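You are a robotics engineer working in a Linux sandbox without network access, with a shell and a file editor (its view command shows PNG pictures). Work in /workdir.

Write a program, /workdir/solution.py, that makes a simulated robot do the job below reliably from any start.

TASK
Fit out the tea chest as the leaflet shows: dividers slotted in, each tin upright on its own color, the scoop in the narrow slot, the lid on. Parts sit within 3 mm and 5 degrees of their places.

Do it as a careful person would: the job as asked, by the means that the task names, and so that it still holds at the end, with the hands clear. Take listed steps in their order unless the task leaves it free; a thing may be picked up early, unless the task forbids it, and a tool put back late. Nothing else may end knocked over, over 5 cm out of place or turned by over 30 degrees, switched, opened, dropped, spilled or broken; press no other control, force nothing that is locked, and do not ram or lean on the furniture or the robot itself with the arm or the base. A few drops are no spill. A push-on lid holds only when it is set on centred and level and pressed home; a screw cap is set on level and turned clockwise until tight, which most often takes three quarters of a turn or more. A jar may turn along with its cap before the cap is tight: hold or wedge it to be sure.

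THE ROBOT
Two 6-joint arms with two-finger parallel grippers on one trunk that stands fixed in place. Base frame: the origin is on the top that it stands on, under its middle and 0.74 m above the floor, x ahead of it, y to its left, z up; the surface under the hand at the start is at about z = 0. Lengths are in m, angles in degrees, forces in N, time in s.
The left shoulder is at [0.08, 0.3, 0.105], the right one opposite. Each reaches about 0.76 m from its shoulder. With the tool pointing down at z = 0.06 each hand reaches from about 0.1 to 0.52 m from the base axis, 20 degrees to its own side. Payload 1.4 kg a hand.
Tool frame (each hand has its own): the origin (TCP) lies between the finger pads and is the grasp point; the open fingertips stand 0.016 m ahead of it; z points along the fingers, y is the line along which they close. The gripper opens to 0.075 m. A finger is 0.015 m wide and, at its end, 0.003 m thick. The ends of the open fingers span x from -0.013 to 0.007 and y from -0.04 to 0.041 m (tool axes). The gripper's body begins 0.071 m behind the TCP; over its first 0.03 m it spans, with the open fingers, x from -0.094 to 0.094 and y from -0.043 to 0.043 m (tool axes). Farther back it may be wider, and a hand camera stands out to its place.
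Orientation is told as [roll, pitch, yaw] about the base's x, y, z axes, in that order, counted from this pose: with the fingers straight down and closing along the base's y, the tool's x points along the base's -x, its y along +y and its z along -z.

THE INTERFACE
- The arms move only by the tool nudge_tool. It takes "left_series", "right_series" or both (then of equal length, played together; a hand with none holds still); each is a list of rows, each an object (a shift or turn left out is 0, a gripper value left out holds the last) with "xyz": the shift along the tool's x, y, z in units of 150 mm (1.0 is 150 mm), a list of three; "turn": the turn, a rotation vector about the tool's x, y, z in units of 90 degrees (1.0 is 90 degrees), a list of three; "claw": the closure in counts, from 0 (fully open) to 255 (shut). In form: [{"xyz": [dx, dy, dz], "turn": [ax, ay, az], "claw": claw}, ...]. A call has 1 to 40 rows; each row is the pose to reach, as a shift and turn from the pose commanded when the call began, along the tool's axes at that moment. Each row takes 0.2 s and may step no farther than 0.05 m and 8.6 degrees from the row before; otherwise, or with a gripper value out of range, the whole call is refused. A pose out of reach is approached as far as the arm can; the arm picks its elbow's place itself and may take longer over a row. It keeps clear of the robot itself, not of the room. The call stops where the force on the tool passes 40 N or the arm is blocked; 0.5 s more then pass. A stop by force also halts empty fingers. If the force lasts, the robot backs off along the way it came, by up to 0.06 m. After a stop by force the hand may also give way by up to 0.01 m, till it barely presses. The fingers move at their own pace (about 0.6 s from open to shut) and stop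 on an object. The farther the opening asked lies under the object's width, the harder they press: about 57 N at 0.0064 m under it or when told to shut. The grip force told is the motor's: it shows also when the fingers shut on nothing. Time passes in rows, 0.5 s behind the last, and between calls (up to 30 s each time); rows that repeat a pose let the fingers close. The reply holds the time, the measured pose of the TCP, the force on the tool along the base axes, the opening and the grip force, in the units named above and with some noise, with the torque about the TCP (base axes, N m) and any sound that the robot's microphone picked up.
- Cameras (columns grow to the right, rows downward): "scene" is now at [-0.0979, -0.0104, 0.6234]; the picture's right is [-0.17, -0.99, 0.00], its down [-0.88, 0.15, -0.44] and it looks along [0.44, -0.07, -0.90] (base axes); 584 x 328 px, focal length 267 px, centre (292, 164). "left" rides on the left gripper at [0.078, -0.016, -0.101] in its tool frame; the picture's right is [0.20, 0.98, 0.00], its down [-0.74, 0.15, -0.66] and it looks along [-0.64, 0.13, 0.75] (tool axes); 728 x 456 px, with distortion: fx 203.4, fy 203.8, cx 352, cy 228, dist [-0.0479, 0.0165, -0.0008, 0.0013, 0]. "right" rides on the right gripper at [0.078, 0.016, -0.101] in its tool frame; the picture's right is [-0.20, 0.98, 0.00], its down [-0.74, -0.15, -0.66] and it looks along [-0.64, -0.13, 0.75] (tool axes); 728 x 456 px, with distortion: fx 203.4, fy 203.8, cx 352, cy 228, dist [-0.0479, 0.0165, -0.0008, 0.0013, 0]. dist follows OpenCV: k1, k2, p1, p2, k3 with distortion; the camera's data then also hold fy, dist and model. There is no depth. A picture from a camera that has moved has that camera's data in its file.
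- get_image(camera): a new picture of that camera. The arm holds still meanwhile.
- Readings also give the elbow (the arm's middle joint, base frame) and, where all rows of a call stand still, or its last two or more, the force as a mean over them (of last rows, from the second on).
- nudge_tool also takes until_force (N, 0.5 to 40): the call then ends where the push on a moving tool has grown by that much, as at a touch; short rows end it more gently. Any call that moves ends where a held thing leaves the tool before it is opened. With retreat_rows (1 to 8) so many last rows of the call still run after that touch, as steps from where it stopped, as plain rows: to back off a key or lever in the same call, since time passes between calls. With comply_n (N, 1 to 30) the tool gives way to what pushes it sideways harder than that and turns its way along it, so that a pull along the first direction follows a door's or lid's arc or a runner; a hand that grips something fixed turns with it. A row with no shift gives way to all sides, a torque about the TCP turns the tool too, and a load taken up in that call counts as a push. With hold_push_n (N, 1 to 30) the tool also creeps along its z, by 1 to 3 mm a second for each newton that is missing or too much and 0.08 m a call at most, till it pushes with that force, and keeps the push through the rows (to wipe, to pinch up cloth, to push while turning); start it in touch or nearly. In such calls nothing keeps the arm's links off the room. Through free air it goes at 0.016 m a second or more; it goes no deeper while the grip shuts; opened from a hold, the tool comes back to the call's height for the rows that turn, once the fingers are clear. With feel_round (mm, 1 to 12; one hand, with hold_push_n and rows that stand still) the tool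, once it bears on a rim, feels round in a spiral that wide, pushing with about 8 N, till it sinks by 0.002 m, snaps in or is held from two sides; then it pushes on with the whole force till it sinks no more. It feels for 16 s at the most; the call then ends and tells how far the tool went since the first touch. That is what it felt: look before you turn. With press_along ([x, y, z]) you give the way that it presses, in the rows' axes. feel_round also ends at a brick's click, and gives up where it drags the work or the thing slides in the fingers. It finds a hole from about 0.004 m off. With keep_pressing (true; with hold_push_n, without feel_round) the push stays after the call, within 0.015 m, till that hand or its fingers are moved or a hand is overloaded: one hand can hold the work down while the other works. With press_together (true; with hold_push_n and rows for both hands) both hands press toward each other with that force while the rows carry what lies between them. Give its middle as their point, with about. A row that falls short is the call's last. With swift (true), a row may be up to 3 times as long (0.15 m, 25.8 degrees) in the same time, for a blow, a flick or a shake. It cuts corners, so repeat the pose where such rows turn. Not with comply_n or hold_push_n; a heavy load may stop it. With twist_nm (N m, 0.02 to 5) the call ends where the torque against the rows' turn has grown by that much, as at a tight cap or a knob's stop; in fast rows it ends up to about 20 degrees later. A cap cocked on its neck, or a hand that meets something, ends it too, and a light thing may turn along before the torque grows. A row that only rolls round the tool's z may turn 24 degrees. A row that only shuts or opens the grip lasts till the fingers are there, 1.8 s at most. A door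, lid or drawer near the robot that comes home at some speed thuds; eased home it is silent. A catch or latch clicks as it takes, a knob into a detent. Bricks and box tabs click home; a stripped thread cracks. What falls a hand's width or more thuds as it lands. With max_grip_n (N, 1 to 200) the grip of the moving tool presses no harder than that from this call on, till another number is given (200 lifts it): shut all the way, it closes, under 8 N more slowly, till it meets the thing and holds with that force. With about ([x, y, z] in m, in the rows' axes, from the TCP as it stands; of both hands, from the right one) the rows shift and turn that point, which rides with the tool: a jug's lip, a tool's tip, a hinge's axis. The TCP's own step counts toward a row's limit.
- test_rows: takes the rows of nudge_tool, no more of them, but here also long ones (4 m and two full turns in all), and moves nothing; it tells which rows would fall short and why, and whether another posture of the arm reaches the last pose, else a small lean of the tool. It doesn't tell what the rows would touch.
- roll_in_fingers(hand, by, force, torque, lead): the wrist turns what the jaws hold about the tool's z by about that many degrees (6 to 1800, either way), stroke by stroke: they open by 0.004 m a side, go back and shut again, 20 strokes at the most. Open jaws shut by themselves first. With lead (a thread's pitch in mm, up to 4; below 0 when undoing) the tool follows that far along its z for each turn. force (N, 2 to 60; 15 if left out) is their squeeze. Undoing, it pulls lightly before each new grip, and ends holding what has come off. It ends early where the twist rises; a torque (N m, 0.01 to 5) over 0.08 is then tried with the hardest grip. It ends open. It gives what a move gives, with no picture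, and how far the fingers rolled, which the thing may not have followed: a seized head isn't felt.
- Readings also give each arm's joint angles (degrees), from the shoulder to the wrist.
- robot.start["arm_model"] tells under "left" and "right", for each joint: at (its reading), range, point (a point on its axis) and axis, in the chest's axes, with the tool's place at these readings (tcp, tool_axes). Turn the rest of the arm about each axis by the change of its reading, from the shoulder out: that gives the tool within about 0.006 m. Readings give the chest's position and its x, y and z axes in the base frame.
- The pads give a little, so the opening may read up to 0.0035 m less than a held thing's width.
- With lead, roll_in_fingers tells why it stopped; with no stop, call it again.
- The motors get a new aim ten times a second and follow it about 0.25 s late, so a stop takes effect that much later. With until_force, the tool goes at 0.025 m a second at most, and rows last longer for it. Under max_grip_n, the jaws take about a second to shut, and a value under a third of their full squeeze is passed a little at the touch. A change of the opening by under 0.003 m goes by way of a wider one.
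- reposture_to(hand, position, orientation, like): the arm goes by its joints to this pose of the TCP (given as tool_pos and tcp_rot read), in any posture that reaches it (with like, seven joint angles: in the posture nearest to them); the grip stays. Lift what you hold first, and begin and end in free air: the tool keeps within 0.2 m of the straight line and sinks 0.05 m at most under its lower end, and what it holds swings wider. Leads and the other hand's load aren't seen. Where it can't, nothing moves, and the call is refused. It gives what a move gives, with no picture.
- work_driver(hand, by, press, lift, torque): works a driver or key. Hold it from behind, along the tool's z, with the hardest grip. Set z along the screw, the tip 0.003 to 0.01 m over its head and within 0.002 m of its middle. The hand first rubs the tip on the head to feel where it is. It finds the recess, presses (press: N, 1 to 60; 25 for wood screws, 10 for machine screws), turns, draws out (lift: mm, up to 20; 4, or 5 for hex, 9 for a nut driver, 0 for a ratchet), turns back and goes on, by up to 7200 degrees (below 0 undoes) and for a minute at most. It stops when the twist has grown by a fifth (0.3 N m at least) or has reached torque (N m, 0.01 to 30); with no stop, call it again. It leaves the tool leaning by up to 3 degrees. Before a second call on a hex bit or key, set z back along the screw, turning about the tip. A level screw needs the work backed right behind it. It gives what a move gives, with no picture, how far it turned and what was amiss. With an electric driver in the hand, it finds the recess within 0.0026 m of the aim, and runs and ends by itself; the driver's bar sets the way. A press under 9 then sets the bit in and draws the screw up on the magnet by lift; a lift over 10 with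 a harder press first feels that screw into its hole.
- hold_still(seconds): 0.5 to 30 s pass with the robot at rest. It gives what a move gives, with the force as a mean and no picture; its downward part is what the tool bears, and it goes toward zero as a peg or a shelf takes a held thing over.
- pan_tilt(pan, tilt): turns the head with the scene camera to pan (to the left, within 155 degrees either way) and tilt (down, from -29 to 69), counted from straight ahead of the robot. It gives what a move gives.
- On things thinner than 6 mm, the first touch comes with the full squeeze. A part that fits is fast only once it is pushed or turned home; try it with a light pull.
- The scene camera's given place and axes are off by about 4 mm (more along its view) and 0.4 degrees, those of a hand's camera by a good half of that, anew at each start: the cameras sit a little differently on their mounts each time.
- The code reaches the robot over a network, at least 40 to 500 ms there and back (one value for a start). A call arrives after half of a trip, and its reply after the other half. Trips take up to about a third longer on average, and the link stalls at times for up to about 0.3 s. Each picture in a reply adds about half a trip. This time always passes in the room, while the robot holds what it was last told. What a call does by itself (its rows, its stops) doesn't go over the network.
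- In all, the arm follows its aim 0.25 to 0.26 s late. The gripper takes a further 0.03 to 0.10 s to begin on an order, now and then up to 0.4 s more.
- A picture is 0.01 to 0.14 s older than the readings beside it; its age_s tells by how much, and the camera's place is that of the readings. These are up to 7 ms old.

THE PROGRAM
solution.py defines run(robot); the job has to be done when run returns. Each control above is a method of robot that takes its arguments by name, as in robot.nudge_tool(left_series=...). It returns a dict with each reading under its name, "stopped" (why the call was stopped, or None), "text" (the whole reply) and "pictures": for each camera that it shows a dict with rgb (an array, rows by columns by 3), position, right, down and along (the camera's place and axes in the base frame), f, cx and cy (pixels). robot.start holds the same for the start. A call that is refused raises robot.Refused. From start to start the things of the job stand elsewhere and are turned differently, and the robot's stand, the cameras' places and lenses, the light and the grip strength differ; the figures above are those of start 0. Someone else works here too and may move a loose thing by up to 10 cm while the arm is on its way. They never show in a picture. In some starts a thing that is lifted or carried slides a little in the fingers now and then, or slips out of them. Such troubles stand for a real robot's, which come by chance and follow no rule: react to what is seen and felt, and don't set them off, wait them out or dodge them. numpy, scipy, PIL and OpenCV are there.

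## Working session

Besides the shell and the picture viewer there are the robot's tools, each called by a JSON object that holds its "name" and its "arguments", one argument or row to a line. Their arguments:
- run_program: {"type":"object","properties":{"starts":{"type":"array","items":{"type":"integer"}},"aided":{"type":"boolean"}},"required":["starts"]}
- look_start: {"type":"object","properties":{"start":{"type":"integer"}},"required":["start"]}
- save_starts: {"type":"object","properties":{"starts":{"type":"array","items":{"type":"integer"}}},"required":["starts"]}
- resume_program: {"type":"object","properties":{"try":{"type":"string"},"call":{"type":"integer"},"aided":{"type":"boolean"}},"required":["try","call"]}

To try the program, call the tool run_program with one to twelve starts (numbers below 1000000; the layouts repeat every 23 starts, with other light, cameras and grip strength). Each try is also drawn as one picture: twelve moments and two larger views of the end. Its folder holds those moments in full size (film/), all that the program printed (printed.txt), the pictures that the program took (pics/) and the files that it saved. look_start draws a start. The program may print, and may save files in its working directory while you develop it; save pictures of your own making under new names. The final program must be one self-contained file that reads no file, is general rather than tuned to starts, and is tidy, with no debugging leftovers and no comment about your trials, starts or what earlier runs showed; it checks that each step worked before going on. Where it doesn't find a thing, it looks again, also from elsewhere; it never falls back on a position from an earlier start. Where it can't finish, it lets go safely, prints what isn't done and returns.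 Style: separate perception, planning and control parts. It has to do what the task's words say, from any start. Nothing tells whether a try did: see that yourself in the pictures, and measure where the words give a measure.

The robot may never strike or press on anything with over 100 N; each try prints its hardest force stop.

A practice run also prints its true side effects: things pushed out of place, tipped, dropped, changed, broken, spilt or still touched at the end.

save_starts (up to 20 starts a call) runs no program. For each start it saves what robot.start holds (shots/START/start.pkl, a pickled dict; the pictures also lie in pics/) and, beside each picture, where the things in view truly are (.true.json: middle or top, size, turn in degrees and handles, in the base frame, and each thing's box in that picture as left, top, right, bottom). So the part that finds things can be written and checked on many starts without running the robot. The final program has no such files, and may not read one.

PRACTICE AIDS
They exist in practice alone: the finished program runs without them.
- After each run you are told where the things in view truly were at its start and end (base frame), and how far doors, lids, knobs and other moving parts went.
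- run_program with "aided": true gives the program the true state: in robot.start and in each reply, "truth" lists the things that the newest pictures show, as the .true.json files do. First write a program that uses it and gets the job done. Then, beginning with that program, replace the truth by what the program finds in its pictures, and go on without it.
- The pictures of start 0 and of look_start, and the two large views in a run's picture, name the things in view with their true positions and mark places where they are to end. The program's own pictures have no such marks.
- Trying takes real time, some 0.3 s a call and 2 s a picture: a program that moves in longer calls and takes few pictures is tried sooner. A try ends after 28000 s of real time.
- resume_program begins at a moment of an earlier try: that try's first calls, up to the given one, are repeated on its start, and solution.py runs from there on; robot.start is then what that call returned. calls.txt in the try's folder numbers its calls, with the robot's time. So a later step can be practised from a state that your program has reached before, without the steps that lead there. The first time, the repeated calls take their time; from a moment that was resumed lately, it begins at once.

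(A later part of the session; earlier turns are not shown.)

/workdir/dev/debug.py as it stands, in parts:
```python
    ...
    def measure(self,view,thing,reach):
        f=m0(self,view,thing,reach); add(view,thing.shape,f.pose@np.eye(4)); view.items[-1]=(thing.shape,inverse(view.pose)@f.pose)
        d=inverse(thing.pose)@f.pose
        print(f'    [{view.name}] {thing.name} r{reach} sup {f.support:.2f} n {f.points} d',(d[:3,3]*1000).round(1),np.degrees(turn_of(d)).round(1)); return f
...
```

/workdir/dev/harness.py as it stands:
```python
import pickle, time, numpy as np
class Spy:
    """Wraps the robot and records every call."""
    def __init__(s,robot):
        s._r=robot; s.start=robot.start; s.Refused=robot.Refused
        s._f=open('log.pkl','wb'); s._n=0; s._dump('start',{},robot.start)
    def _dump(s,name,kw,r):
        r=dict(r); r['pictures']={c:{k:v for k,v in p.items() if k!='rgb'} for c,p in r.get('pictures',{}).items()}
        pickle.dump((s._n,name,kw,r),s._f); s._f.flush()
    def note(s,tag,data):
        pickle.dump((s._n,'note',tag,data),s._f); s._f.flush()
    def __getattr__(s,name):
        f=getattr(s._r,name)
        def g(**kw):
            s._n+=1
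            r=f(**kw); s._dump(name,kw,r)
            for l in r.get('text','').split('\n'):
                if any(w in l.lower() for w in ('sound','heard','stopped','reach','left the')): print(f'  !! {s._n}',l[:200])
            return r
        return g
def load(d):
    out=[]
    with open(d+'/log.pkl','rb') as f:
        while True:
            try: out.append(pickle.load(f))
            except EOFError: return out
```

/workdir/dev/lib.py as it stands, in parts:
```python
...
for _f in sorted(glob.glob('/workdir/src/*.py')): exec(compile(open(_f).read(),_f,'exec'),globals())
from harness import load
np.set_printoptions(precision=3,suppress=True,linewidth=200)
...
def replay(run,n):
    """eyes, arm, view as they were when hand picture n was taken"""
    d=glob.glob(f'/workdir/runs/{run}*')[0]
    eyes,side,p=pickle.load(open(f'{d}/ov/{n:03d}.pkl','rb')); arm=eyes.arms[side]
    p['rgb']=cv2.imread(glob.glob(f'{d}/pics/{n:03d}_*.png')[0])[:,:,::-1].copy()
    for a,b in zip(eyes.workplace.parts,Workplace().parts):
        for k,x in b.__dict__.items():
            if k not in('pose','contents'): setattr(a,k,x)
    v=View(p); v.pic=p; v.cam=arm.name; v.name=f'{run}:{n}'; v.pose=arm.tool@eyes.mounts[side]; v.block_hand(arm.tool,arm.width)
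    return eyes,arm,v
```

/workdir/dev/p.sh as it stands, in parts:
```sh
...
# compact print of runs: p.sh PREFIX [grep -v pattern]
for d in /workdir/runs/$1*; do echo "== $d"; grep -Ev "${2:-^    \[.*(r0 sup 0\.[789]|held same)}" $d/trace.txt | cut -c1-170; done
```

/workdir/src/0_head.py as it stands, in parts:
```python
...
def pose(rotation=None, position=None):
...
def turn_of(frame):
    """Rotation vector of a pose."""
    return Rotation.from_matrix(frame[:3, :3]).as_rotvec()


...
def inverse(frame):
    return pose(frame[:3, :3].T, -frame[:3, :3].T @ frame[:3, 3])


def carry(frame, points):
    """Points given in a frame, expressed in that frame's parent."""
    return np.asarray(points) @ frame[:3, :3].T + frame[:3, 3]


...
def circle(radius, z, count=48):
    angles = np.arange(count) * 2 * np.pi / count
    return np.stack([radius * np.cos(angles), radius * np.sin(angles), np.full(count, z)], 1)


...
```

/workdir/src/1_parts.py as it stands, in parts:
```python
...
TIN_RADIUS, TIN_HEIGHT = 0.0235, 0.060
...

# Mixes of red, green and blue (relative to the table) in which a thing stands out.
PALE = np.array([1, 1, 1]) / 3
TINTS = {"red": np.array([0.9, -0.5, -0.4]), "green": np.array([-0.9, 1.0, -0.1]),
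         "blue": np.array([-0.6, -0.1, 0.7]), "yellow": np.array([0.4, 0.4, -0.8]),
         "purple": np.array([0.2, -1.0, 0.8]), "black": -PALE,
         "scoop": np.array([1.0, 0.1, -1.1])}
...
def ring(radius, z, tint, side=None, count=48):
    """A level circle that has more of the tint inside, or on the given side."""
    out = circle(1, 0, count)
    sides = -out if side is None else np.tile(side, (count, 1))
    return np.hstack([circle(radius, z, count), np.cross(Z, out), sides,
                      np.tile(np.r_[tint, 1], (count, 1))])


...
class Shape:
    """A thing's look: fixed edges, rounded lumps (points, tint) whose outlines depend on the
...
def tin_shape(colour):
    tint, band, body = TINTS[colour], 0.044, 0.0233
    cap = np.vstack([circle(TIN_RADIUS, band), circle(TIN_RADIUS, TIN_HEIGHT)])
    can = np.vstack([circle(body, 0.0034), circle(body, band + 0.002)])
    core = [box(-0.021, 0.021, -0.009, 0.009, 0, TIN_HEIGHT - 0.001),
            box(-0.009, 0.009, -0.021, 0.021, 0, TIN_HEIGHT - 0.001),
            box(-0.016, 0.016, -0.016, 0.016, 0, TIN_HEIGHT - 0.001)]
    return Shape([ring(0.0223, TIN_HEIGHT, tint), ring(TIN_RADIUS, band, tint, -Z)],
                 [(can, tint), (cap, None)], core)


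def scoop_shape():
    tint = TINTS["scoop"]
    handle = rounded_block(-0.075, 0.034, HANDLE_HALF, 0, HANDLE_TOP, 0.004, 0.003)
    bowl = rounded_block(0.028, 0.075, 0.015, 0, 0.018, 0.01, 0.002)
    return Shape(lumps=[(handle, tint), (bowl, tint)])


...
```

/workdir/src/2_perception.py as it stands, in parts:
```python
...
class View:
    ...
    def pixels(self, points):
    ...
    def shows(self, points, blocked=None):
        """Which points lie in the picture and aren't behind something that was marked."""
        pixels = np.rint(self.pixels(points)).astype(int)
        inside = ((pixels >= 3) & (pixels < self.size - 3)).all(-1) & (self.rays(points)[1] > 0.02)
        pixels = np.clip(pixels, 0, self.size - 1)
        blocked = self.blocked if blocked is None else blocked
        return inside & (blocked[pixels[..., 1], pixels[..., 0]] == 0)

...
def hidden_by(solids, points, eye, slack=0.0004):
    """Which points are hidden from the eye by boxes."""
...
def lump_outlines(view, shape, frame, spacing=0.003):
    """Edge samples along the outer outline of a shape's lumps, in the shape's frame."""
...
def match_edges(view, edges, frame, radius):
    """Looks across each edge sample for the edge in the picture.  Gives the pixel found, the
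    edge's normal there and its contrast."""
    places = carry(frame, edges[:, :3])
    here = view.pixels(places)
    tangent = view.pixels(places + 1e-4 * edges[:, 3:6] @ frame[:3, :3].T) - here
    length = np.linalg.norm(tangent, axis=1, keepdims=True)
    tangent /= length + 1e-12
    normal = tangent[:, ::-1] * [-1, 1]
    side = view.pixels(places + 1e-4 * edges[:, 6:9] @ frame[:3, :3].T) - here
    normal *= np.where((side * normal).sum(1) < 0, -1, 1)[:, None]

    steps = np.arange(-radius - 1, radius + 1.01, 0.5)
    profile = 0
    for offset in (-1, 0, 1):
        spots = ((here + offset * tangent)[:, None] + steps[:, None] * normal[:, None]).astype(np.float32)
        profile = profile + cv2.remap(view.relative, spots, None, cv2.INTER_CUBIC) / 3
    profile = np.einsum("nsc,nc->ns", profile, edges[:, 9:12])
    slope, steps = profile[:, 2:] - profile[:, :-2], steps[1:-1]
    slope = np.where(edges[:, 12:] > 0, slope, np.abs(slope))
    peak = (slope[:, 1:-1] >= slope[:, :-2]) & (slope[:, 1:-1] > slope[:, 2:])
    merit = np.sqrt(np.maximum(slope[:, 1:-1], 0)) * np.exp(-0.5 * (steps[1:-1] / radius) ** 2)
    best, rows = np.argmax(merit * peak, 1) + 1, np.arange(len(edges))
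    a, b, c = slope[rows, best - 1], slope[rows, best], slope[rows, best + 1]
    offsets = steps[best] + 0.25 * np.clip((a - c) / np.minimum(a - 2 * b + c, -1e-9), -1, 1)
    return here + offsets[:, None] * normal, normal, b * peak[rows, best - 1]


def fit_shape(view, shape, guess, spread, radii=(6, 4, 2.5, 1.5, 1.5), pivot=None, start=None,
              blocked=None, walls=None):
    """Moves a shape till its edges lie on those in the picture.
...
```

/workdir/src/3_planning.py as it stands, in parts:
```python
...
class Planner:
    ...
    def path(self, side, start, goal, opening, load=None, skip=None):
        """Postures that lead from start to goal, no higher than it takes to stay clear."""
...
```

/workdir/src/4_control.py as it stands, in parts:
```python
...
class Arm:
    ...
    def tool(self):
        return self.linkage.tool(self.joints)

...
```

View /workdir/view/a.png

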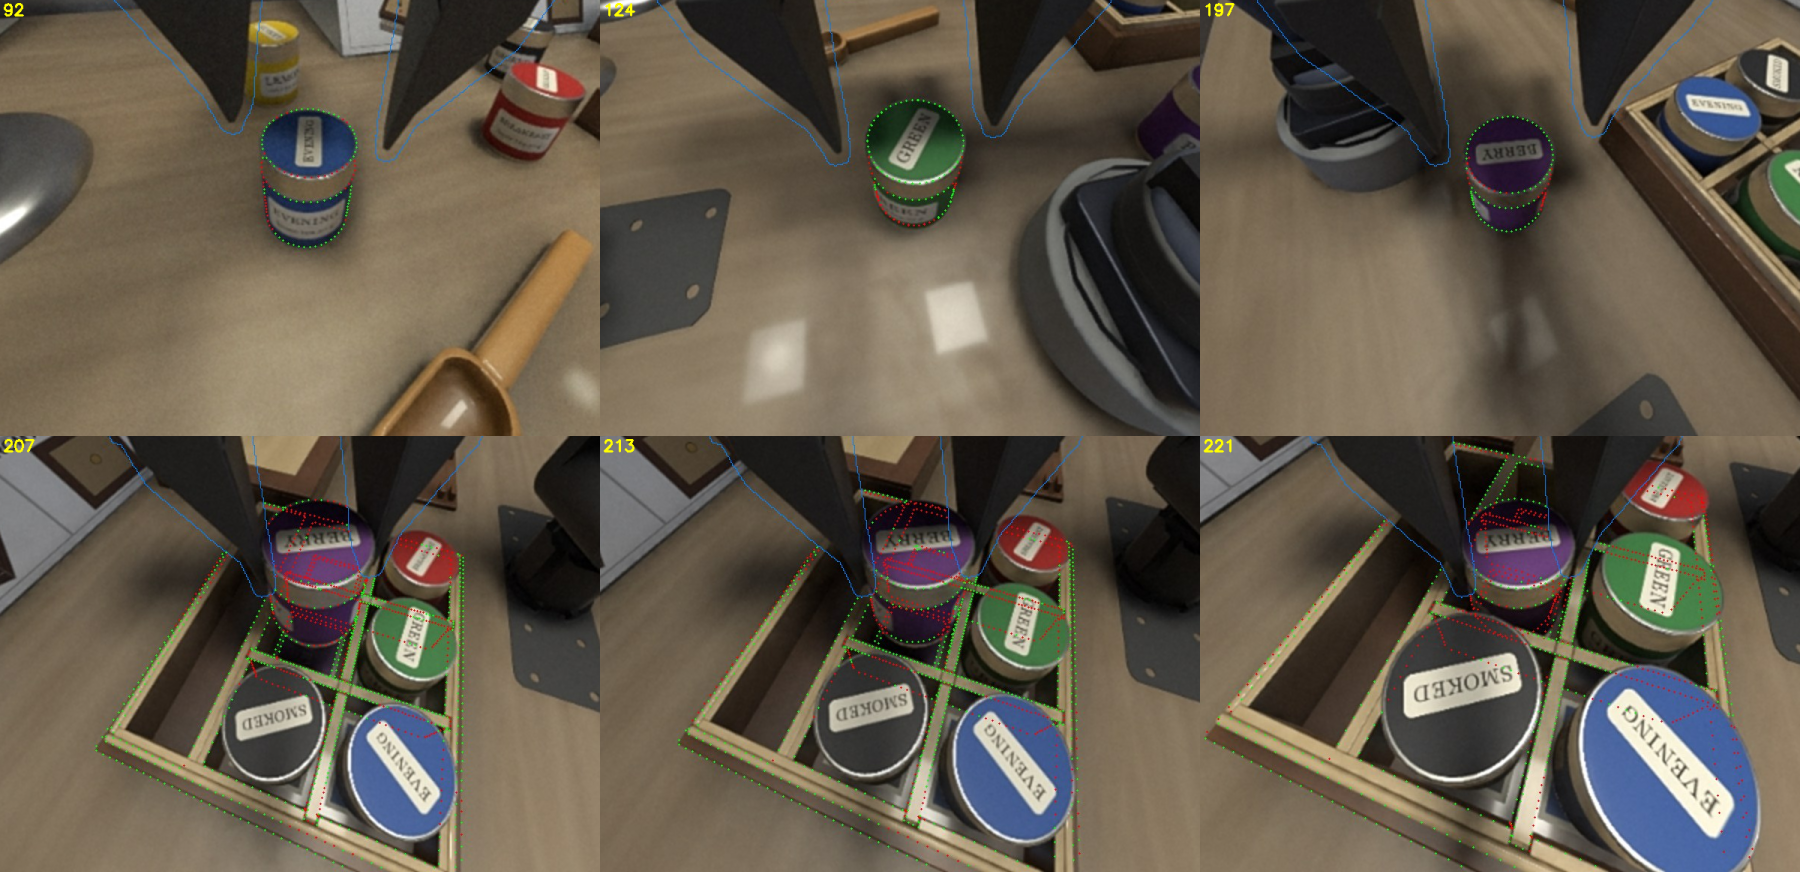

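```bash
cd /workdir && cat > dev/zoom.py <<'E'
import sys,glob,cv2,numpy as np
d=sys.argv[1]; names=sys.argv[2].split(','); cols=int(sys.argv[3]); sc=float(sys.argv[4]); crop=[int(x) for x in sys.argv[5].split(',')] if len(sys.argv)>5 else None
ims=[]
for n in names:
    f=glob.glob(f'/workdir/runs/{d}*/pics/{int(n):03d}_*.png')[0]; im=cv2.imread(f)
    if 'scene' not in f: im=im[::-1,::-1]
    if crop: im=im[crop[1]:crop[3],crop[0]:crop[2]]
    im=cv2.resize(im,None,fx=sc,fy=sc,interpolation=cv2.INTER_CUBIC); cv2.putText(im,n,(4,20),0,.7,(0,255,255),2); ims.append(im)
while len(ims)%cols: ims.append(ims[0]*0)
cv2.imwrite('/workdir/view/a.png',np.vstack([np.hstack(ims[i:i+cols]) for i in range(0,len(ims),cols)]))
E
python dev/zoom.py 018_start0 95,127,150,179,202,245,207,104 4 3.2 315,190,440,330
```

```text
Traceback (most recent call last):
  File "/workdir/dev/zoom.py", line 5, in <module>
    f=glob.glob(f'/workdir/runs/{d}*/pics/{int(n):03d}_*.png')[0]; im=cv2.imread(f)
      ~~~~~~~~~~~~~~~~~~~~~~~~~~~~~~~~~~~~~~~~~~~~~~~~~~~~~~~~^^^
IndexError: list index out of range
```

View /workdir/view/a.png

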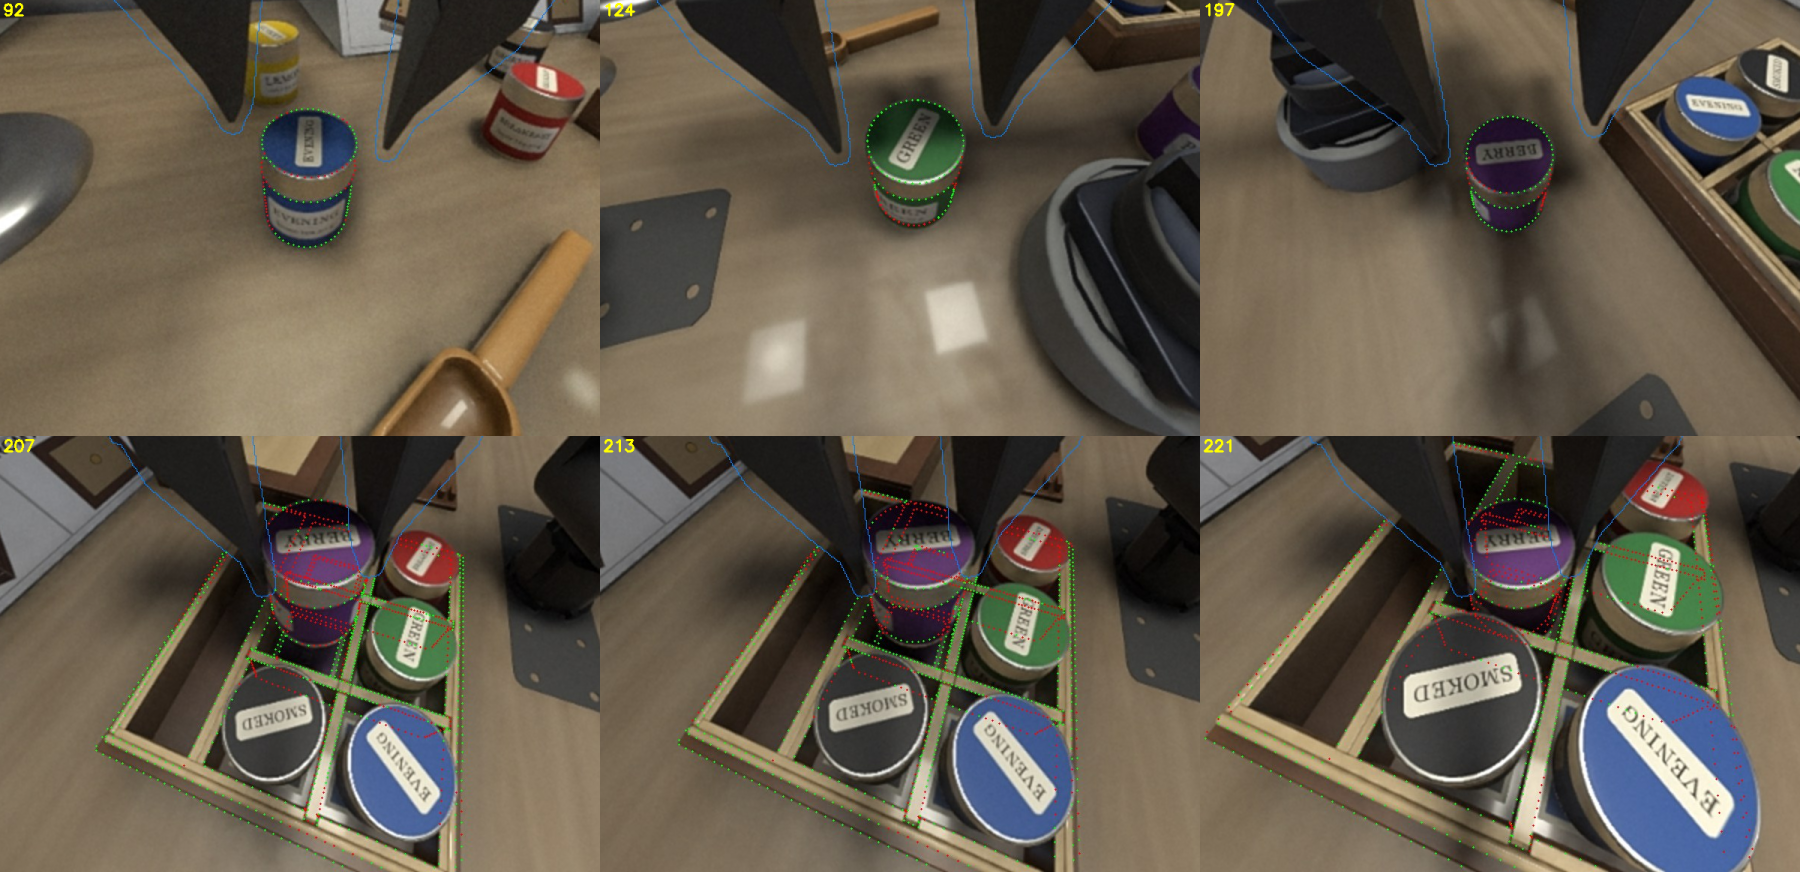

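```bash
cd /workdir && ls runs/018_start0/pics | tr '\n' ' ' | cut -c1-1500; echo; ls runs/018_start0/ov/*.pkl | wc -l; ls runs/018_start0/pics/*.png | wc -l; du -sh runs; df -h /workdir | tail -1
```

```text
000_left.json 000_left.png 000_right.json 000_right.png 000_scene.json 000_scene.png 008_scene.json 008_scene.png 011_scene.json 011_scene.png 013_scene.json 013_scene.png 016_right.json 016_right.png 018_right.json 018_right.png 022_right.json 022_right.png 026_right.json 026_right.png 028_right.json 028_right.png 031_right.json 031_right.png 033_right.json 033_right.png 036_right.json 036_right.png 038_right.json 038_right.png 040_right.json 040_right.png 043_right.json 043_right.png 045_right.json 045_right.png 049_right.json 049_right.png 052_right.json 052_right.png 054_right.json 054_right.png 058_right.json 058_right.png 062_right.json 062_right.png 064_right.json 064_right.png 067_right.json 067_right.png 069_right.json 069_right.png 072_right.json 072_right.png 074_right.json 074_right.png 078_right.json 078_right.png 080_right.json 080_right.png 083_right.json 083_right.png 086_right.json 086_right.png 090_right.json 090_right.png 092_right.json 092_right.png 094_right.json 094_right.png 097_right.json 097_right.png 099_right.json 099_right.png 101_right.json 101_right.png 105_right.json 105_right.png 112_left.json 112_left.png 114_left.json 114_left.png 117_left.json 117_left.png 121_left.json 121_left.png 123_left.json 123_left.png 126_left.json 126_left.png 128_left.json 128_left.png 130_left.json 130_left.png 132_left.json 132_left.png 135_left.json 135_left.png 137_left.json 137_left.png 139_left.json 139_left.png 142_left.json 142_left.png 149_right.json 149_r

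117
123
630M	runs
/dev/vda        252G  2.2G   80G   3% /
```

```bash
cd /workdir && cat > dev/pf.py <<'E'
import glob,os
def run_dir(run): return sorted(glob.glob(f'/workdir/runs/{run}*'))[0]
def names(run): return sorted(int(os.path.basename(f)[:-4]) for f in glob.glob(run_dir(run)+'/ov/*.pkl'))
def pic_file(run,n):
    fs=[f for f in glob.glob(run_dir(run)+'/pics/*.png') if 'scene' not in f and not os.path.basename(f).startswith('000_')]
    fs.sort(key=lambda f:int(os.path.basename(f).split('_')[0]))
    return fs[names(run).index(int(n))]
E
sed -i "s#f=glob.glob(f'/workdir/runs/{d}\*/pics/{int(n):03d}_\*.png')\[0\]#f=pic_file(d,n)#; s#^import sys,glob,cv2,numpy as np#import sys,glob,cv2,numpy as np\nfrom pf import *#" dev/zoom.py
sed -i "s#glob.glob(f'{d}/pics/{n:03d}_\*.png')\[0\]#pic_file(run,n)#; s#^from harness import load#from harness import load\nfrom pf import pic_file, names, run_dir#" dev/lib.py
python dev/zoom.py 018_start0 95,127,150,179,202,245,207,104 4 3.2 315,190,440,330
```

```text
(no output)
```

View /workdir/view/a.png

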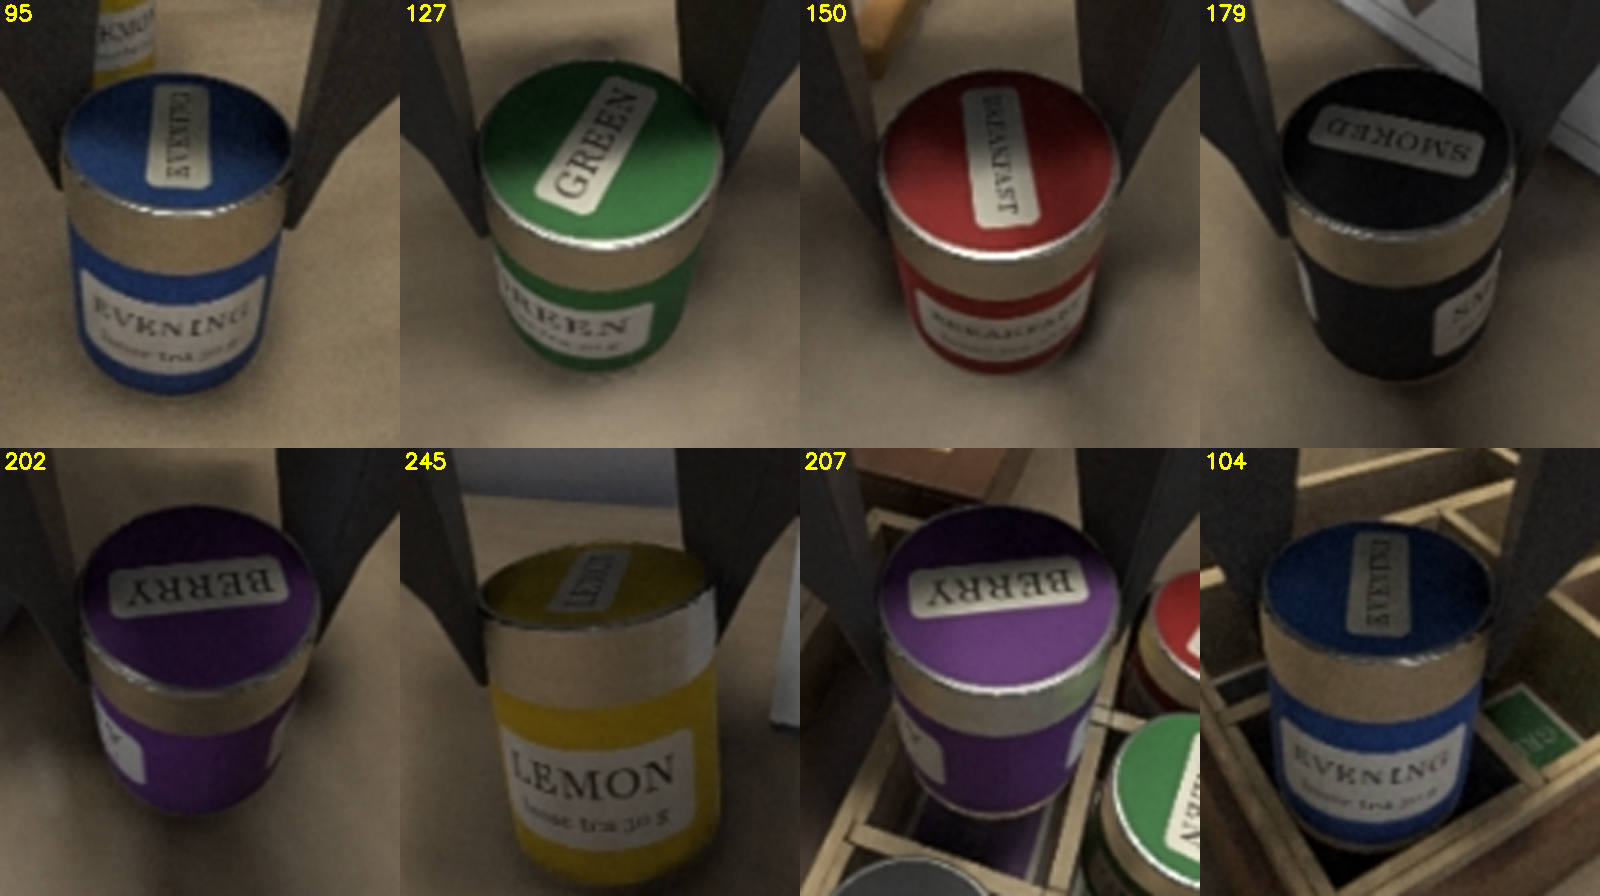

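```bash
cd /workdir && python - <<'E'
p='src/1_parts.py'; s=open(p).read()
s=s.replace('''"green": np.array([-0.9, 1.0, -0.1]),
         "blue": np.array([-0.6, -0.1, 0.7]), "yellow": np.array([0.4, 0.4, -0.8]),
         "purple": np.array([0.2, -1.0, 0.8]),''','''"green": np.array([-0.85, 1.0, -0.2]),
         "blue": np.array([-0.9, 0.0, 0.66]), "yellow": np.array([0.4, 0.4, -0.8]),
         "purple": np.array([0.2, -1.0, 0.68]),''')
s=s.replace("# Mixes of red, green and blue (relative to the table) in which a thing stands out.","# Mixes of red, green and blue (relative to the table) in which a thing stands out.  Those of the\n# colours are zero or less for the table, for steel and for white.")
open(p,'w').write(s)
p='src/2_perception.py'; s=open(p).read()
s=s.replace('''    profile = np.einsum("nsc,nc->ns", profile, edges[:, 9:12])
''','''    profile = np.einsum("nsc,nc->ns", profile, edges[:, 9:12])
    profile = np.where(edges[:, 9:12].max(1, keepdims=True) > 0, np.maximum(profile, 0), profile)
''')
open(p,'w').write(s)
E
cat > dev/cal_tin.py <<'E'
from lib import *
import re
from scipy.optimize import minimize
data=[]
for run in sys.argv[1:]:
  for l in open(run_dir(run)+'/trace.txt'):
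    m=re.match(r'\s+\[(\d+)\] (\w+) tin r0(\.04)? sup (0\.[6-9])',l)
    if m and not any(d[0]==(run,m[1]) for d in data):
        eyes,arm,v=replay(run,int(m[1])); t=[t for t in eyes.workplace.tins if t.colour==m[2]][0]
        t.shape=tin_shape(t.colour); f=eyes.measure(v,t,0.04); data.append(((run,m[1]),v,t.colour,f.pose,arm.width<0.05))
def shape(c,p):
    tint=TINTS[c]; rt,band,body,foot=np.array(p)/1000
    cap=np.vstack([circle(TIN_RADIUS,band),circle(TIN_RADIUS,TIN_HEIGHT)]); can=np.vstack([circle(body,foot),circle(body,band+.002)])
    return Shape([ring(rt,TIN_HEIGHT,tint),ring(TIN_RADIUS,band,tint,-Z)],[(can,tint),(cap,None)],tin_shape(c).solids)
def ev(p,show=False):
    tot=0; out=[]
    for k,v,c,T,g in data:
        s=shape(c,p); f=fit_shape(v,s,T,[.006]*3+[3*DEG]*3,(2.5,1.5,1.5))
        e=s.edges[~hidden_by(s.solids,s.edges[:,:3],carry(inverse(f.pose),v.pose[:3,3]))]; e=np.vstack([e,lump_outlines(v,s,f.pose)]); e=e[v.shows(carry(f.pose,e[:,:3]))]
        fo,n,co=match_edges(v,e,f.pose,1.5); r=((v.pixels(carry(f.pose,e[:,:3]))-fo)*n).sum(1)
        tot+=np.mean(np.where(co>.03,np.minimum(r*r,.6),.6)); 
        if show:
            cam=v.pose[:3,3]-f.pose[:3,3]; cam[2]=0; cam/=np.linalg.norm(cam)
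            grp=[e[:,2]>.059,np.abs(e[:,2]-p[1]/1000)<1e-6,e[:,2]<p[3]/1000+1e-5]; grp.append(~(grp[0]|grp[1]|grp[2]))
            print(k[1],c,g,'sup %.2f'%f.support,'z %.1f'%(carry(f.pose,.05*Z)[2]*1000-50),'lean %.1f %.1f'%(np.degrees(f.pose[:3,2]@cam),np.degrees(f.pose[:3,2]@np.cross(Z,cam))),[f'{np.mean((np.abs(r[q])<.7)&(co[q]>.03)):.2f}/{q.sum()}' for q in grp])
    return tot/len(data)
p=np.array([22.3,44,23.3,3.4]); best=ev(p); print(best)
for st in (.6,.3,.15):
    for it in range(4):
        imp=False
        for i in range(4):
            for s in (1,-1):
                q=p.copy(); q[i]+=s*st*(1,1.5,1,2)[i]; e=ev(q)
                if e<best: best,p,imp=e,q,True; break
        if not imp: break
    print(p,best)
ev(p,True)
E
python dev/cal_tin.py 018_start0 018_start5
```

```text
0.163159846866303
[22.3 44.  23.3  4.6] 0.15306257837000625
[22.3 44.  23.3  4.6] 0.15306257837000625
[22.15 44.   23.3   4.6 ] 0.14992059925570236
090 blue False sup 0.84 z -2.2 lean -1.9 -0.2 ['1.00/48', '0.62/26', '0.90/21', '0.72/18']
092 blue False sup 0.87 z -2.0 lean -1.8 -0.1 ['1.00/48', '0.59/27', '0.86/22', '0.94/18']
095 blue True sup 0.92 z -2.4 lean -1.8 0.3 ['1.00/29', '0.94/16', '0.95/22', '0.74/19']
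122 green False sup 0.82 z 5.8 lean -1.2 0.8 ['1.00/48', '0.60/25', '0.76/21', '0.69/16']
124 green False sup 0.83 z 2.8 lean -1.4 1.0 ['1.00/48', '0.68/25', '0.86/21', '0.60/15']
127 green True sup 0.88 z 2.3 lean -1.2 0.9 ['1.00/28', '0.94/16', '0.90/21', '0.53/15']
145 red False sup 0.81 z -2.5 lean -1.1 -0.3 ['1.00/48', '0.65/26', '0.81/21', '0.42/12']
147 red False sup 0.80 z -1.0 lean -1.1 -0.2 ['1.00/48', '0.65/26', '0.85/20', '0.38/16']
150 red True sup 0.84 z 0.3 lean -0.9 -0.2 ['1.00/28', '0.88/17', '0.85/20', '0.53/17']
174 black False sup 0.81 z -1.0 lean 0.1 -0.4 ['1.00/48', '0.85/26', '0.85/20', '0.12/16']
176 black False sup 0.80 z 0.3 lean 0.2 -0.3 ['1.00/48', '0.78/27', '0.90/21', '0.18/17']
179 black True sup 0.72 z 1.2 lean 0.3 -0.3 ['0.88/26', '1.00/15', '0.86/21', '0.06/17']
197 purple False sup 0.75 z 1.4 lean -0.2 1.2 ['1.00/48', '0.58/26', '0.80/20', '0.14/14']
199 purple False sup 0.76 z 1.4 lean -0.3 1.1 ['1.00/48', '0.58/26', '0.76/21', '0.14/14']
202 purple True sup 0.78 z 1.1 lean -0.6 1.2 ['1.00/28', '0.88/16', '0.86/21', '0.14/14']
240 yellow False sup 0.84 z 4.2 lean -0.3 0.4 ['1.00/48', '0.67/27', '0.95/22', '0.57/21']
242 yellow False sup 0.83 z 1.8 lean -0.4 0.4 ['1.00/48', '0.67/27', '0.95/22', '0.59/22']
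245 yellow True sup 0.86 z 1.3 lean -0.4 0.4 ['0.89/27', '1.00/14', '1.00/22', '0.60/20']
093 blue False sup 0.79 z -2.4 lean 0.7 -1.0 ['0.98/48', '0.62/26', '0.81/21', '0.53/17']
095 blue False sup 0.78 z -2.7 lean 0.7 -0.9 ['0.92/48', '0.58/26', '0.86/21', '0.58/19']
098 blue True sup 0.85 z -2.9 lean 0.2 -0.8 ['0.93/28', '0.94/16', '0.90/21', '0.60/20']
```

```bash
cd /workdir && python - <<'E'
p='src/1_parts.py'; s=open(p).read()
a=s.index('    core = [box(-0.021'); b=s.index('    return Shape([ring(0.0223')
s=s[:a]+'''    core = [box(-x, x, -y, y, 0, TIN_HEIGHT - 0.001) for x, y, _ in circle(TIN_RADIUS + 0.0004, 0, 32)[1:8]]
'''+s[b:].replace('ring(0.0223,','ring(0.0222,')
s=s.replace('circle(body, 0.0034)','circle(body, 0.0046)')
open(p,'w').write(s)
p='dev/cal_tin.py'; s=open(p).read()
s=s.replace("for q in grp])","for q in grp],r[grp[3]].round(1)[::2],co[grp[3]].round(2)[::4])").replace("[22.3,44,23.3,3.4]","[22.2,44,23.3,4.6]").replace("for st in (.6,.3,.15)","for st in (.3,.15)")
open(p,'w').write(s)
E
python dev/cal_tin.py 018_start0 | cut -c1-230
```

```text
0.1372590920284168
[22.2 44.  23.3  4.6] 0.1372590920284168
[22.05  44.225 23.3    4.6  ] 0.1357064864063901
090 blue False sup 0.87 z -1.9 lean -1.7 -0.2 ['1.00/48', '0.68/22', '0.90/21', '0.72/18'] [ 1.5 -0.2 -0.2  0.  -0.  -0.2 -0.3 -0.2 -0.1] [0.   0.09 0.07 0.02 0.12]
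092 blue False sup 0.91 z -1.7 lean -1.5 -0.1 ['1.00/48', '0.68/22', '0.86/22', '1.00/19'] [-0.3 -0.3 -0.2  0.1 -0.1  0.   0.  -0.1 -0.1 -0. ] [0.04 0.06 0.03 0.07 0.12]
095 blue True sup 0.92 z -2.2 lean -1.6 0.3 ['1.00/28', '0.94/16', '0.95/22', '0.74/19'] [ 0.  -0.1  0.1  0.1  0.2  0.   0.1  0.1 -0.1 -0. ] [0.12 0.02 0.03 0.08 0.13]
122 green False sup 0.84 z 6.3 lean -1.1 0.8 ['1.00/48', '0.67/21', '0.81/21', '0.62/16'] [ 0.7  0.1  0.1  0.3  0.5  1.5  1.5 -0.1] [0.05 0.07 0.01 0.  ]
124 green False sup 0.85 z 3.3 lean -1.2 1.0 ['1.00/48', '0.76/21', '0.86/21', '0.53/15'] [ 1.2  0.5 -0.3 -0.4  1.5  1.5 -0.8  0.5] [0.04 0.06 0.   0.05]
127 green True sup 0.88 z 2.4 lean -1.0 1.0 ['1.00/28', '0.88/16', '0.90/21', '0.60/15'] [ 0.7  0.  -0.1  0.3  0.1  1.5  1.5 -1.2] [0.04 0.07 0.06 0.  ]
145 red False sup 0.83 z -2.0 lean -0.9 -0.3 ['1.00/48', '0.71/21', '0.81/21', '0.50/12'] [ 0.3 -1.3  1.5 -0.1  0.1  0.9] [0.06 0.   0.07]
147 red False sup 0.82 z -0.6 lean -0.9 -0.2 ['1.00/48', '0.73/22', '0.85/20', '0.38/16'] [ 0.7 -1.4  1.7  1.7  0.2  0.3  0.2  0.8] [0.05 0.   0.07 0.07]
150 red True sup 0.84 z 0.6 lean -0.7 -0.2 ['1.00/29', '0.88/17', '0.85/20', '0.53/17'] [ 0.7 -1.3  1.7  1.7  1.7  0.1  0.2  0.2  0.4] [0.06 0.   0.   0.07 0.08]
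174 black False sup 0.81 z -0.5 lean 0.3 -0.4 ['1.00/48', '0.91/22', '0.85/20', '0.06/16'] [-0.7 -1.7  1.7  1.7  1.7  1.7  1.7 -1.2] [ 0.13 -0.    0.   -0.  ]
176 black False sup 0.81 z 0.7 lean 0.4 -0.3 ['1.00/48', '0.91/22', '0.86/21', '0.12/17'] [-0.2 -1.4  1.7 -1.2  1.7  1.7  1.7 -1.5 -0.5] [ 0.07 -0.   -0.   -0.    0.09]
179 black True sup 0.75 z 1.5 lean 0.5 -0.3 ['0.93/27', '1.00/15', '0.90/21', '0.06/17'] [-0.1 -1.5  1.7 -1.4  1.7  1.7  1.7  1.7 -1.6] [ 0.04 -0.   -0.   -0.    0.26]
197 purple False sup 0.76 z 1.8 lean 0.0 1.2 ['1.00/48', '0.59/22', '0.75/20', '0.14/14'] [ 1.5 -1.4  1.5  1.5  1.5 -1.4 -0.4] [0.   0.   0.   0.06]
199 purple False sup 0.79 z 1.8 lean -0.2 1.1 ['1.00/48', '0.67/21', '0.81/21', '0.15/13'] [-0.8 -1.5  1.5  1.5  1.5 -1.   0.3] [0.01 0.   0.   0.06]
202 purple True sup 0.77 z 1.4 lean -0.3 1.3 ['0.96/28', '0.88/16', '0.86/21', '0.14/14'] [ 0.4 -0.7  1.5  1.5  1.5 -1.   1.5] [0.02 0.   0.   0.  ]
240 yellow False sup 0.88 z 4.4 lean -0.1 0.4 ['1.00/48', '0.77/22', '0.95/22', '0.57/21'] [1.  0.2 0.4 0.4 0.2 0.  1.7 1.7 1.7 0.8 0.4] [0.07 0.07 0.07 0.   0.   0.1 ]
242 yellow False sup 0.88 z 2.0 lean -0.2 0.4 ['1.00/48', '0.82/22', '0.91/22', '0.59/22'] [ 0.2  0.4 -0.  -0.2 -0.1 -0.1  1.7  1.7  1.7  1.2  0.2] [0.08 0.08 0.07 0.02 0.   0.11]
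245 yellow True sup 0.87 z 1.4 lean -0.1 0.4 ['0.89/27', '1.00/14', '1.00/22', '0.60/20'] [ 0.2 -0.  -0.1  0.1 -0.  -0.1  1.4  1.5  1.6  1.6] [0.09 0.08 0.07 0.03 0.03]
```

```bash
cd /workdir && sed -i 's/ring(0.0222,/ring(0.0221,/; s/tint, band, body = TINTS\[colour\], 0.044, 0.0233/tint, band, body = TINTS[colour], 0.0442, 0.0233/' src/1_parts.py && cat > dev/t10.py <<'E'
from lib import *
run=sys.argv[1]; prev=None; ref=None
for n in names(run):
    eyes,arm,v=replay(run,n)
    if isinstance(arm.part,(Tin,Scoop)):
        part=arm.part; part.shape=tin_shape(part.colour) if isinstance(part,Tin) else scoop_shape()
        if ref is None or ref[0]!=part.name:
            e0,a0,v0=replay(run,prev); f=fit_shape(v0,part.shape,a0.tool@arm.held,[.004]*3+[2*DEG]*3,(4,2.5,1.5,1.5)); ref=(part.name,inverse(a0.tool)@f.pose); print(part.name,f.support)
        ch=eyes.workplace.chest; walls=(ch.pose,ch.shape.solids); out=f'{n} '
        for sh in (part.shape,Shape([part.shape.edges],[],part.shape.solids))[:1+isinstance(part,Tin)]:
            f0=fit_shape(v,sh,arm.tool@ref[1],0.05*part.give,(1.5,),arm.tool,walls=walls)
            f=fit_shape(v,sh,arm.tool@ref[1],part.give,(4,2.5,1.5,1.5),arm.tool,walls=walls)
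            d=inverse(arm.tool)@f.pose@inverse(ref[1]); foot=(inverse(arm.tool)@f.pose)[:3,3]-ref[1][:3,3]
            out+=f'| {f0.support:.2f} {f.support:.2f} n{f.points} x {d[0,3]*1000:5.1f} z {d[2,3]*1000:5.1f} p {np.degrees(turn_of(d)[1]):5.1f} foot {foot[0]*1000:5.1f} '
        print(out)
    prev=n
E
python dev/t10.py 018_start0
```

```text
blue tin 0.9186046511627907
98 | 0.80 0.88 n75 x   0.5 z  -0.7 p   0.2 foot   0.7 | 0.91 0.95 n42 x   0.5 z  -0.6 p   0.1 foot   0.5 
100 | 0.76 0.80 n68 x   0.4 z  -0.6 p   0.3 foot   0.7 | 0.87 0.89 n39 x   0.3 z  -0.3 p   0.3 foot   0.6 
102 | 0.78 0.84 n71 x   0.6 z  -1.0 p   0.2 foot   0.8 | 0.96 0.93 n41 x   0.7 z  -1.1 p   0.3 foot   1.0 
104 | 0.65 0.74 n62 x   0.8 z  -1.3 p   0.0 foot   0.8 | 0.84 0.89 n39 x   0.9 z  -1.5 p   0.2 foot   1.1 
106 | 0.65 0.87 n45 x   0.9 z  -1.6 p  -0.4 foot   0.5 | 0.71 0.95 n41 x   0.9 z  -1.6 p  -0.4 foot   0.5 
108 | 0.56 0.79 n44 x   1.0 z  -1.8 p  -0.2 foot   0.8 | 0.67 0.93 n40 x   1.1 z  -1.9 p  -0.1 foot   1.0 
110 | 0.59 0.84 n43 x   1.0 z  -1.7 p  -0.3 foot   0.6 | 0.64 0.91 n39 x   1.0 z  -1.7 p  -0.3 foot   0.6 
112 | 0.59 0.82 n46 x   1.0 z  -1.7 p  -0.4 foot   0.5 | 0.67 0.93 n40 x   1.0 z  -1.8 p  -0.4 foot   0.6 
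114 | 0.59 0.85 n44 x   1.0 z  -1.8 p  -0.4 foot   0.6 | 0.64 0.93 n40 x   1.0 z  -1.7 p  -0.5 foot   0.5 
green tin 0.8875
130 | 0.82 0.81 n65 x  -0.1 z   0.3 p  -0.0 foot  -0.1 | 0.95 0.95 n42 x  -0.0 z   0.2 p   0.5 foot   0.4 
132 | 0.80 0.82 n66 x   0.0 z   0.2 p  -0.0 foot  -0.0 | 0.95 0.95 n42 x   0.1 z   0.1 p   0.3 foot   0.4 
134 | 0.79 0.80 n64 x   0.1 z  -0.0 p   0.1 foot   0.2 | 0.93 0.93 n41 x   0.3 z  -0.2 p   0.6 foot   0.9 
136 | 0.78 0.65 n52 x   0.4 z  -0.4 p   0.5 foot   0.9 | 0.91 0.91 n40 x   0.4 z  -0.3 p   0.7 foot   1.1 
138 | 0.57 0.64 n41 x   0.6 z  -0.7 p   0.5 foot   1.1 | 0.84 0.91 n40 x   0.6 z  -0.7 p   0.5 foot   1.1 
140 | 0.61 0.61 n37 x   0.4 z  -0.5 p   0.4 foot   0.8 | 0.84 0.84 n37 x   0.4 z  -0.5 p   0.4 foot   0.8 
red tin 0.8414634146341463
153 | 0.83 0.82 n67 x   0.1 z  -0.2 p  -0.3 foot  -0.2 | 0.93 0.93 n42 x   0.1 z  -0.3 p  -0.1 foot   0.0 
155 | 0.82 0.82 n68 x   0.0 z  -0.1 p  -0.3 foot  -0.2 | 0.93 0.93 n43 x   0.1 z  -0.2 p  -0.0 foot   0.1 
157 | 0.77 0.78 n65 x  -0.0 z  -0.0 p  -0.2 foot  -0.2 | 0.93 0.93 n43 x   0.1 z  -0.1 p   0.2 foot   0.3 
159 | 0.82 0.82 n68 x  -0.0 z   0.1 p  -0.1 foot  -0.1 | 0.96 0.96 n44 x   0.1 z  -0.1 p   0.2 foot   0.3 
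161 | 0.67 0.68 n46 x   0.1 z  -0.1 p   0.0 foot   0.1 | 0.93 0.93 n43 x   0.1 z  -0.2 p   0.1 foot   0.2 
163 | 0.66 0.67 n44 x   0.1 z  -0.2 p   0.1 foot   0.1 | 0.93 0.93 n43 x   0.1 z  -0.2 p   0.1 foot   0.2 
165 | 0.63 0.66 n47 x   0.1 z  -0.1 p   0.1 foot   0.1 | 0.93 0.93 n43 x   0.1 z  -0.1 p   0.1 foot   0.2 
167 | 0.66 0.68 n46 x   0.1 z  -0.2 p   0.0 foot   0.1 | 0.93 0.93 n43 x   0.1 z  -0.2 p   0.1 foot   0.2 
169 | 0.66 0.67 n44 x   0.1 z  -0.1 p   0.1 foot   0.1 | 0.93 0.93 n43 x   0.1 z  -0.1 p   0.1 foot   0.2 
black tin 0.775
182 | 0.76 0.76 n61 x   0.1 z  -0.3 p  -0.3 foot  -0.2 | 1.00 1.00 n42 x   0.0 z  -0.1 p  -0.6 foot  -0.6 
184 | 0.74 0.74 n59 x   0.1 z  -0.2 p  -0.3 foot  -0.2 | 1.00 1.00 n42 x  -0.1 z   0.0 p  -0.7 foot  -0.7 
186 | 0.74 0.72 n58 x   0.1 z  -0.2 p  -0.3 foot  -0.2 | 1.00 1.00 n42 x  -0.0 z   0.0 p  -0.6 foot  -0.7 
188 | 0.72 0.72 n58 x   0.0 z  -0.0 p  -0.3 foot  -0.2 | 1.00 1.00 n42 x  -0.1 z   0.2 p  -0.6 foot  -0.8 
190 | 0.83 0.83 n45 x  -0.3 z   0.6 p  -0.3 foot  -0.6 | 1.00 1.00 n42 x  -0.2 z   0.5 p  -0.2 foot  -0.4 
192 | 0.88 0.88 n43 x  -0.3 z   0.5 p  -0.1 foot  -0.4 | 1.00 1.00 n42 x  -0.3 z   0.6 p  -0.2 foot  -0.4 
purple tin 0.7848101265822784
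205 | 0.71 0.74 n58 x  -0.1 z   0.2 p  -0.2 foot  -0.3 | 0.98 0.95 n42 x   0.0 z   0.0 p   0.4 foot   0.4 
207 | 0.70 0.70 n55 x  -0.2 z   0.3 p  -0.2 foot  -0.4 | 0.91 0.86 n38 x  -0.0 z   0.2 p   0.6 foot   0.5 
209 | 0.62 0.62 n49 x  -0.1 z   0.1 p  -0.1 foot  -0.2 | 0.91 0.84 n37 x   0.1 z  -0.0 p   0.5 foot   0.6 
211 | 0.66 0.65 n51 x  -0.1 z   0.1 p  -0.3 foot  -0.4 | 0.91 0.91 n40 x  -0.0 z  -0.0 p  -0.1 foot  -0.1 
213 | 0.62 0.62 n48 x   0.1 z  -0.2 p  -0.2 foot  -0.1 | 0.95 0.95 n42 x   0.1 z  -0.2 p   0.4 foot   0.5 
215 | 0.68 0.68 n54 x  -0.2 z   0.3 p  -0.1 foot  -0.4 | 0.95 0.95 n42 x  -0.2 z   0.2 p   0.1 foot  -0.0 
217 | 0.59 0.68 n53 x  -0.0 z  -0.0 p  -0.3 foot  -0.3 | 0.91 0.91 n40 x   0.1 z  -0.2 p   0.2 foot   0.3 
219 | 0.58 0.59 n47 x   0.2 z  -0.4 p  -0.0 foot   0.2 | 0.93 0.93 n41 x   0.2 z  -0.4 p   0.2 foot   0.3 
221 | 0.41 0.55 n36 x   1.5 z  -2.1 p   0.9 foot   2.4 | 0.61 0.77 n34 x   1.5 z  -2.2 p   0.9 foot   2.4 
223 | 0.45 0.57 n29 x   1.0 z  -1.3 p   0.7 foot   1.6 | 0.57 0.64 n28 x   1.0 z  -1.3 p   0.7 foot   1.7 
225 | 0.46 0.53 n26 x   1.2 z  -1.7 p   0.5 foot   1.7 | 0.50 0.61 n27 x   1.1 z  -1.6 p   0.6 foot   1.7 
227 | 0.34 0.44 n26 x   1.1 z  -1.7 p   0.5 foot   1.7 | 0.48 0.61 n27 x   1.2 z  -1.8 p   0.6 foot   1.8 
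229 | 0.46 0.46 n26 x  -1.6 z   1.5 p  -1.5 foot  -3.0 | 0.61 0.59 n26 x  -1.6 z   1.5 p  -1.5 foot  -3.1 
yellow tin 0.8674698795180723
248 | 0.86 0.88 n73 x   0.1 z  -0.2 p   0.3 foot   0.4 | 1.00 1.00 n41 x  -0.1 z   0.1 p   0.2 foot   0.0 
250 | 0.86 0.86 n71 x   0.1 z  -0.2 p   0.3 foot   0.4 | 0.98 0.98 n40 x  -0.2 z   0.1 p   0.1 foot  -0.1 
252 | 0.83 0.82 n68 x   0.1 z  -0.2 p   0.2 foot   0.3 | 0.88 0.88 n36 x  -0.2 z   0.1 p   0.1 foot  -0.1 
254 | 0.63 0.64 n53 x   0.2 z  -0.3 p   0.2 foot   0.3 | 0.93 0.93 n38 x  -0.1 z   0.1 p   0.0 foot  -0.1 
256 | 0.73 0.70 n32 x  -0.4 z   0.4 p  -0.3 foot  -0.6 | 0.80 0.80 n33 x  -0.4 z   0.4 p  -0.3 foot  -0.6 
258 | 0.75 0.70 n31 x  -0.3 z   0.3 p  -0.4 foot  -0.7 | 0.80 0.76 n31 x  -0.3 z   0.3 p  -0.4 foot  -0.7 
scoop 0.9583333333333334
271 | 0.73 0.82 n40 x  -0.3 z   1.1 p   0.5 foot  -0.1 
273 | 0.71 0.82 n40 x  -0.2 z   1.9 p   0.7 foot   0.0 
275 | 0.54 0.94 n47 x  -0.0 z   2.5 p  -0.3 foot  -0.1 
277 | 0.46 0.84 n42 x   0.1 z   3.0 p   0.0 foot   0.1 
279 | 0.54 0.69 n34 x   0.1 z   1.6 p   0.4 foot   0.2 
281 | 0.56 0.61 n30 x   0.1 z   1.3 p  -0.0 foot   0.1 
```

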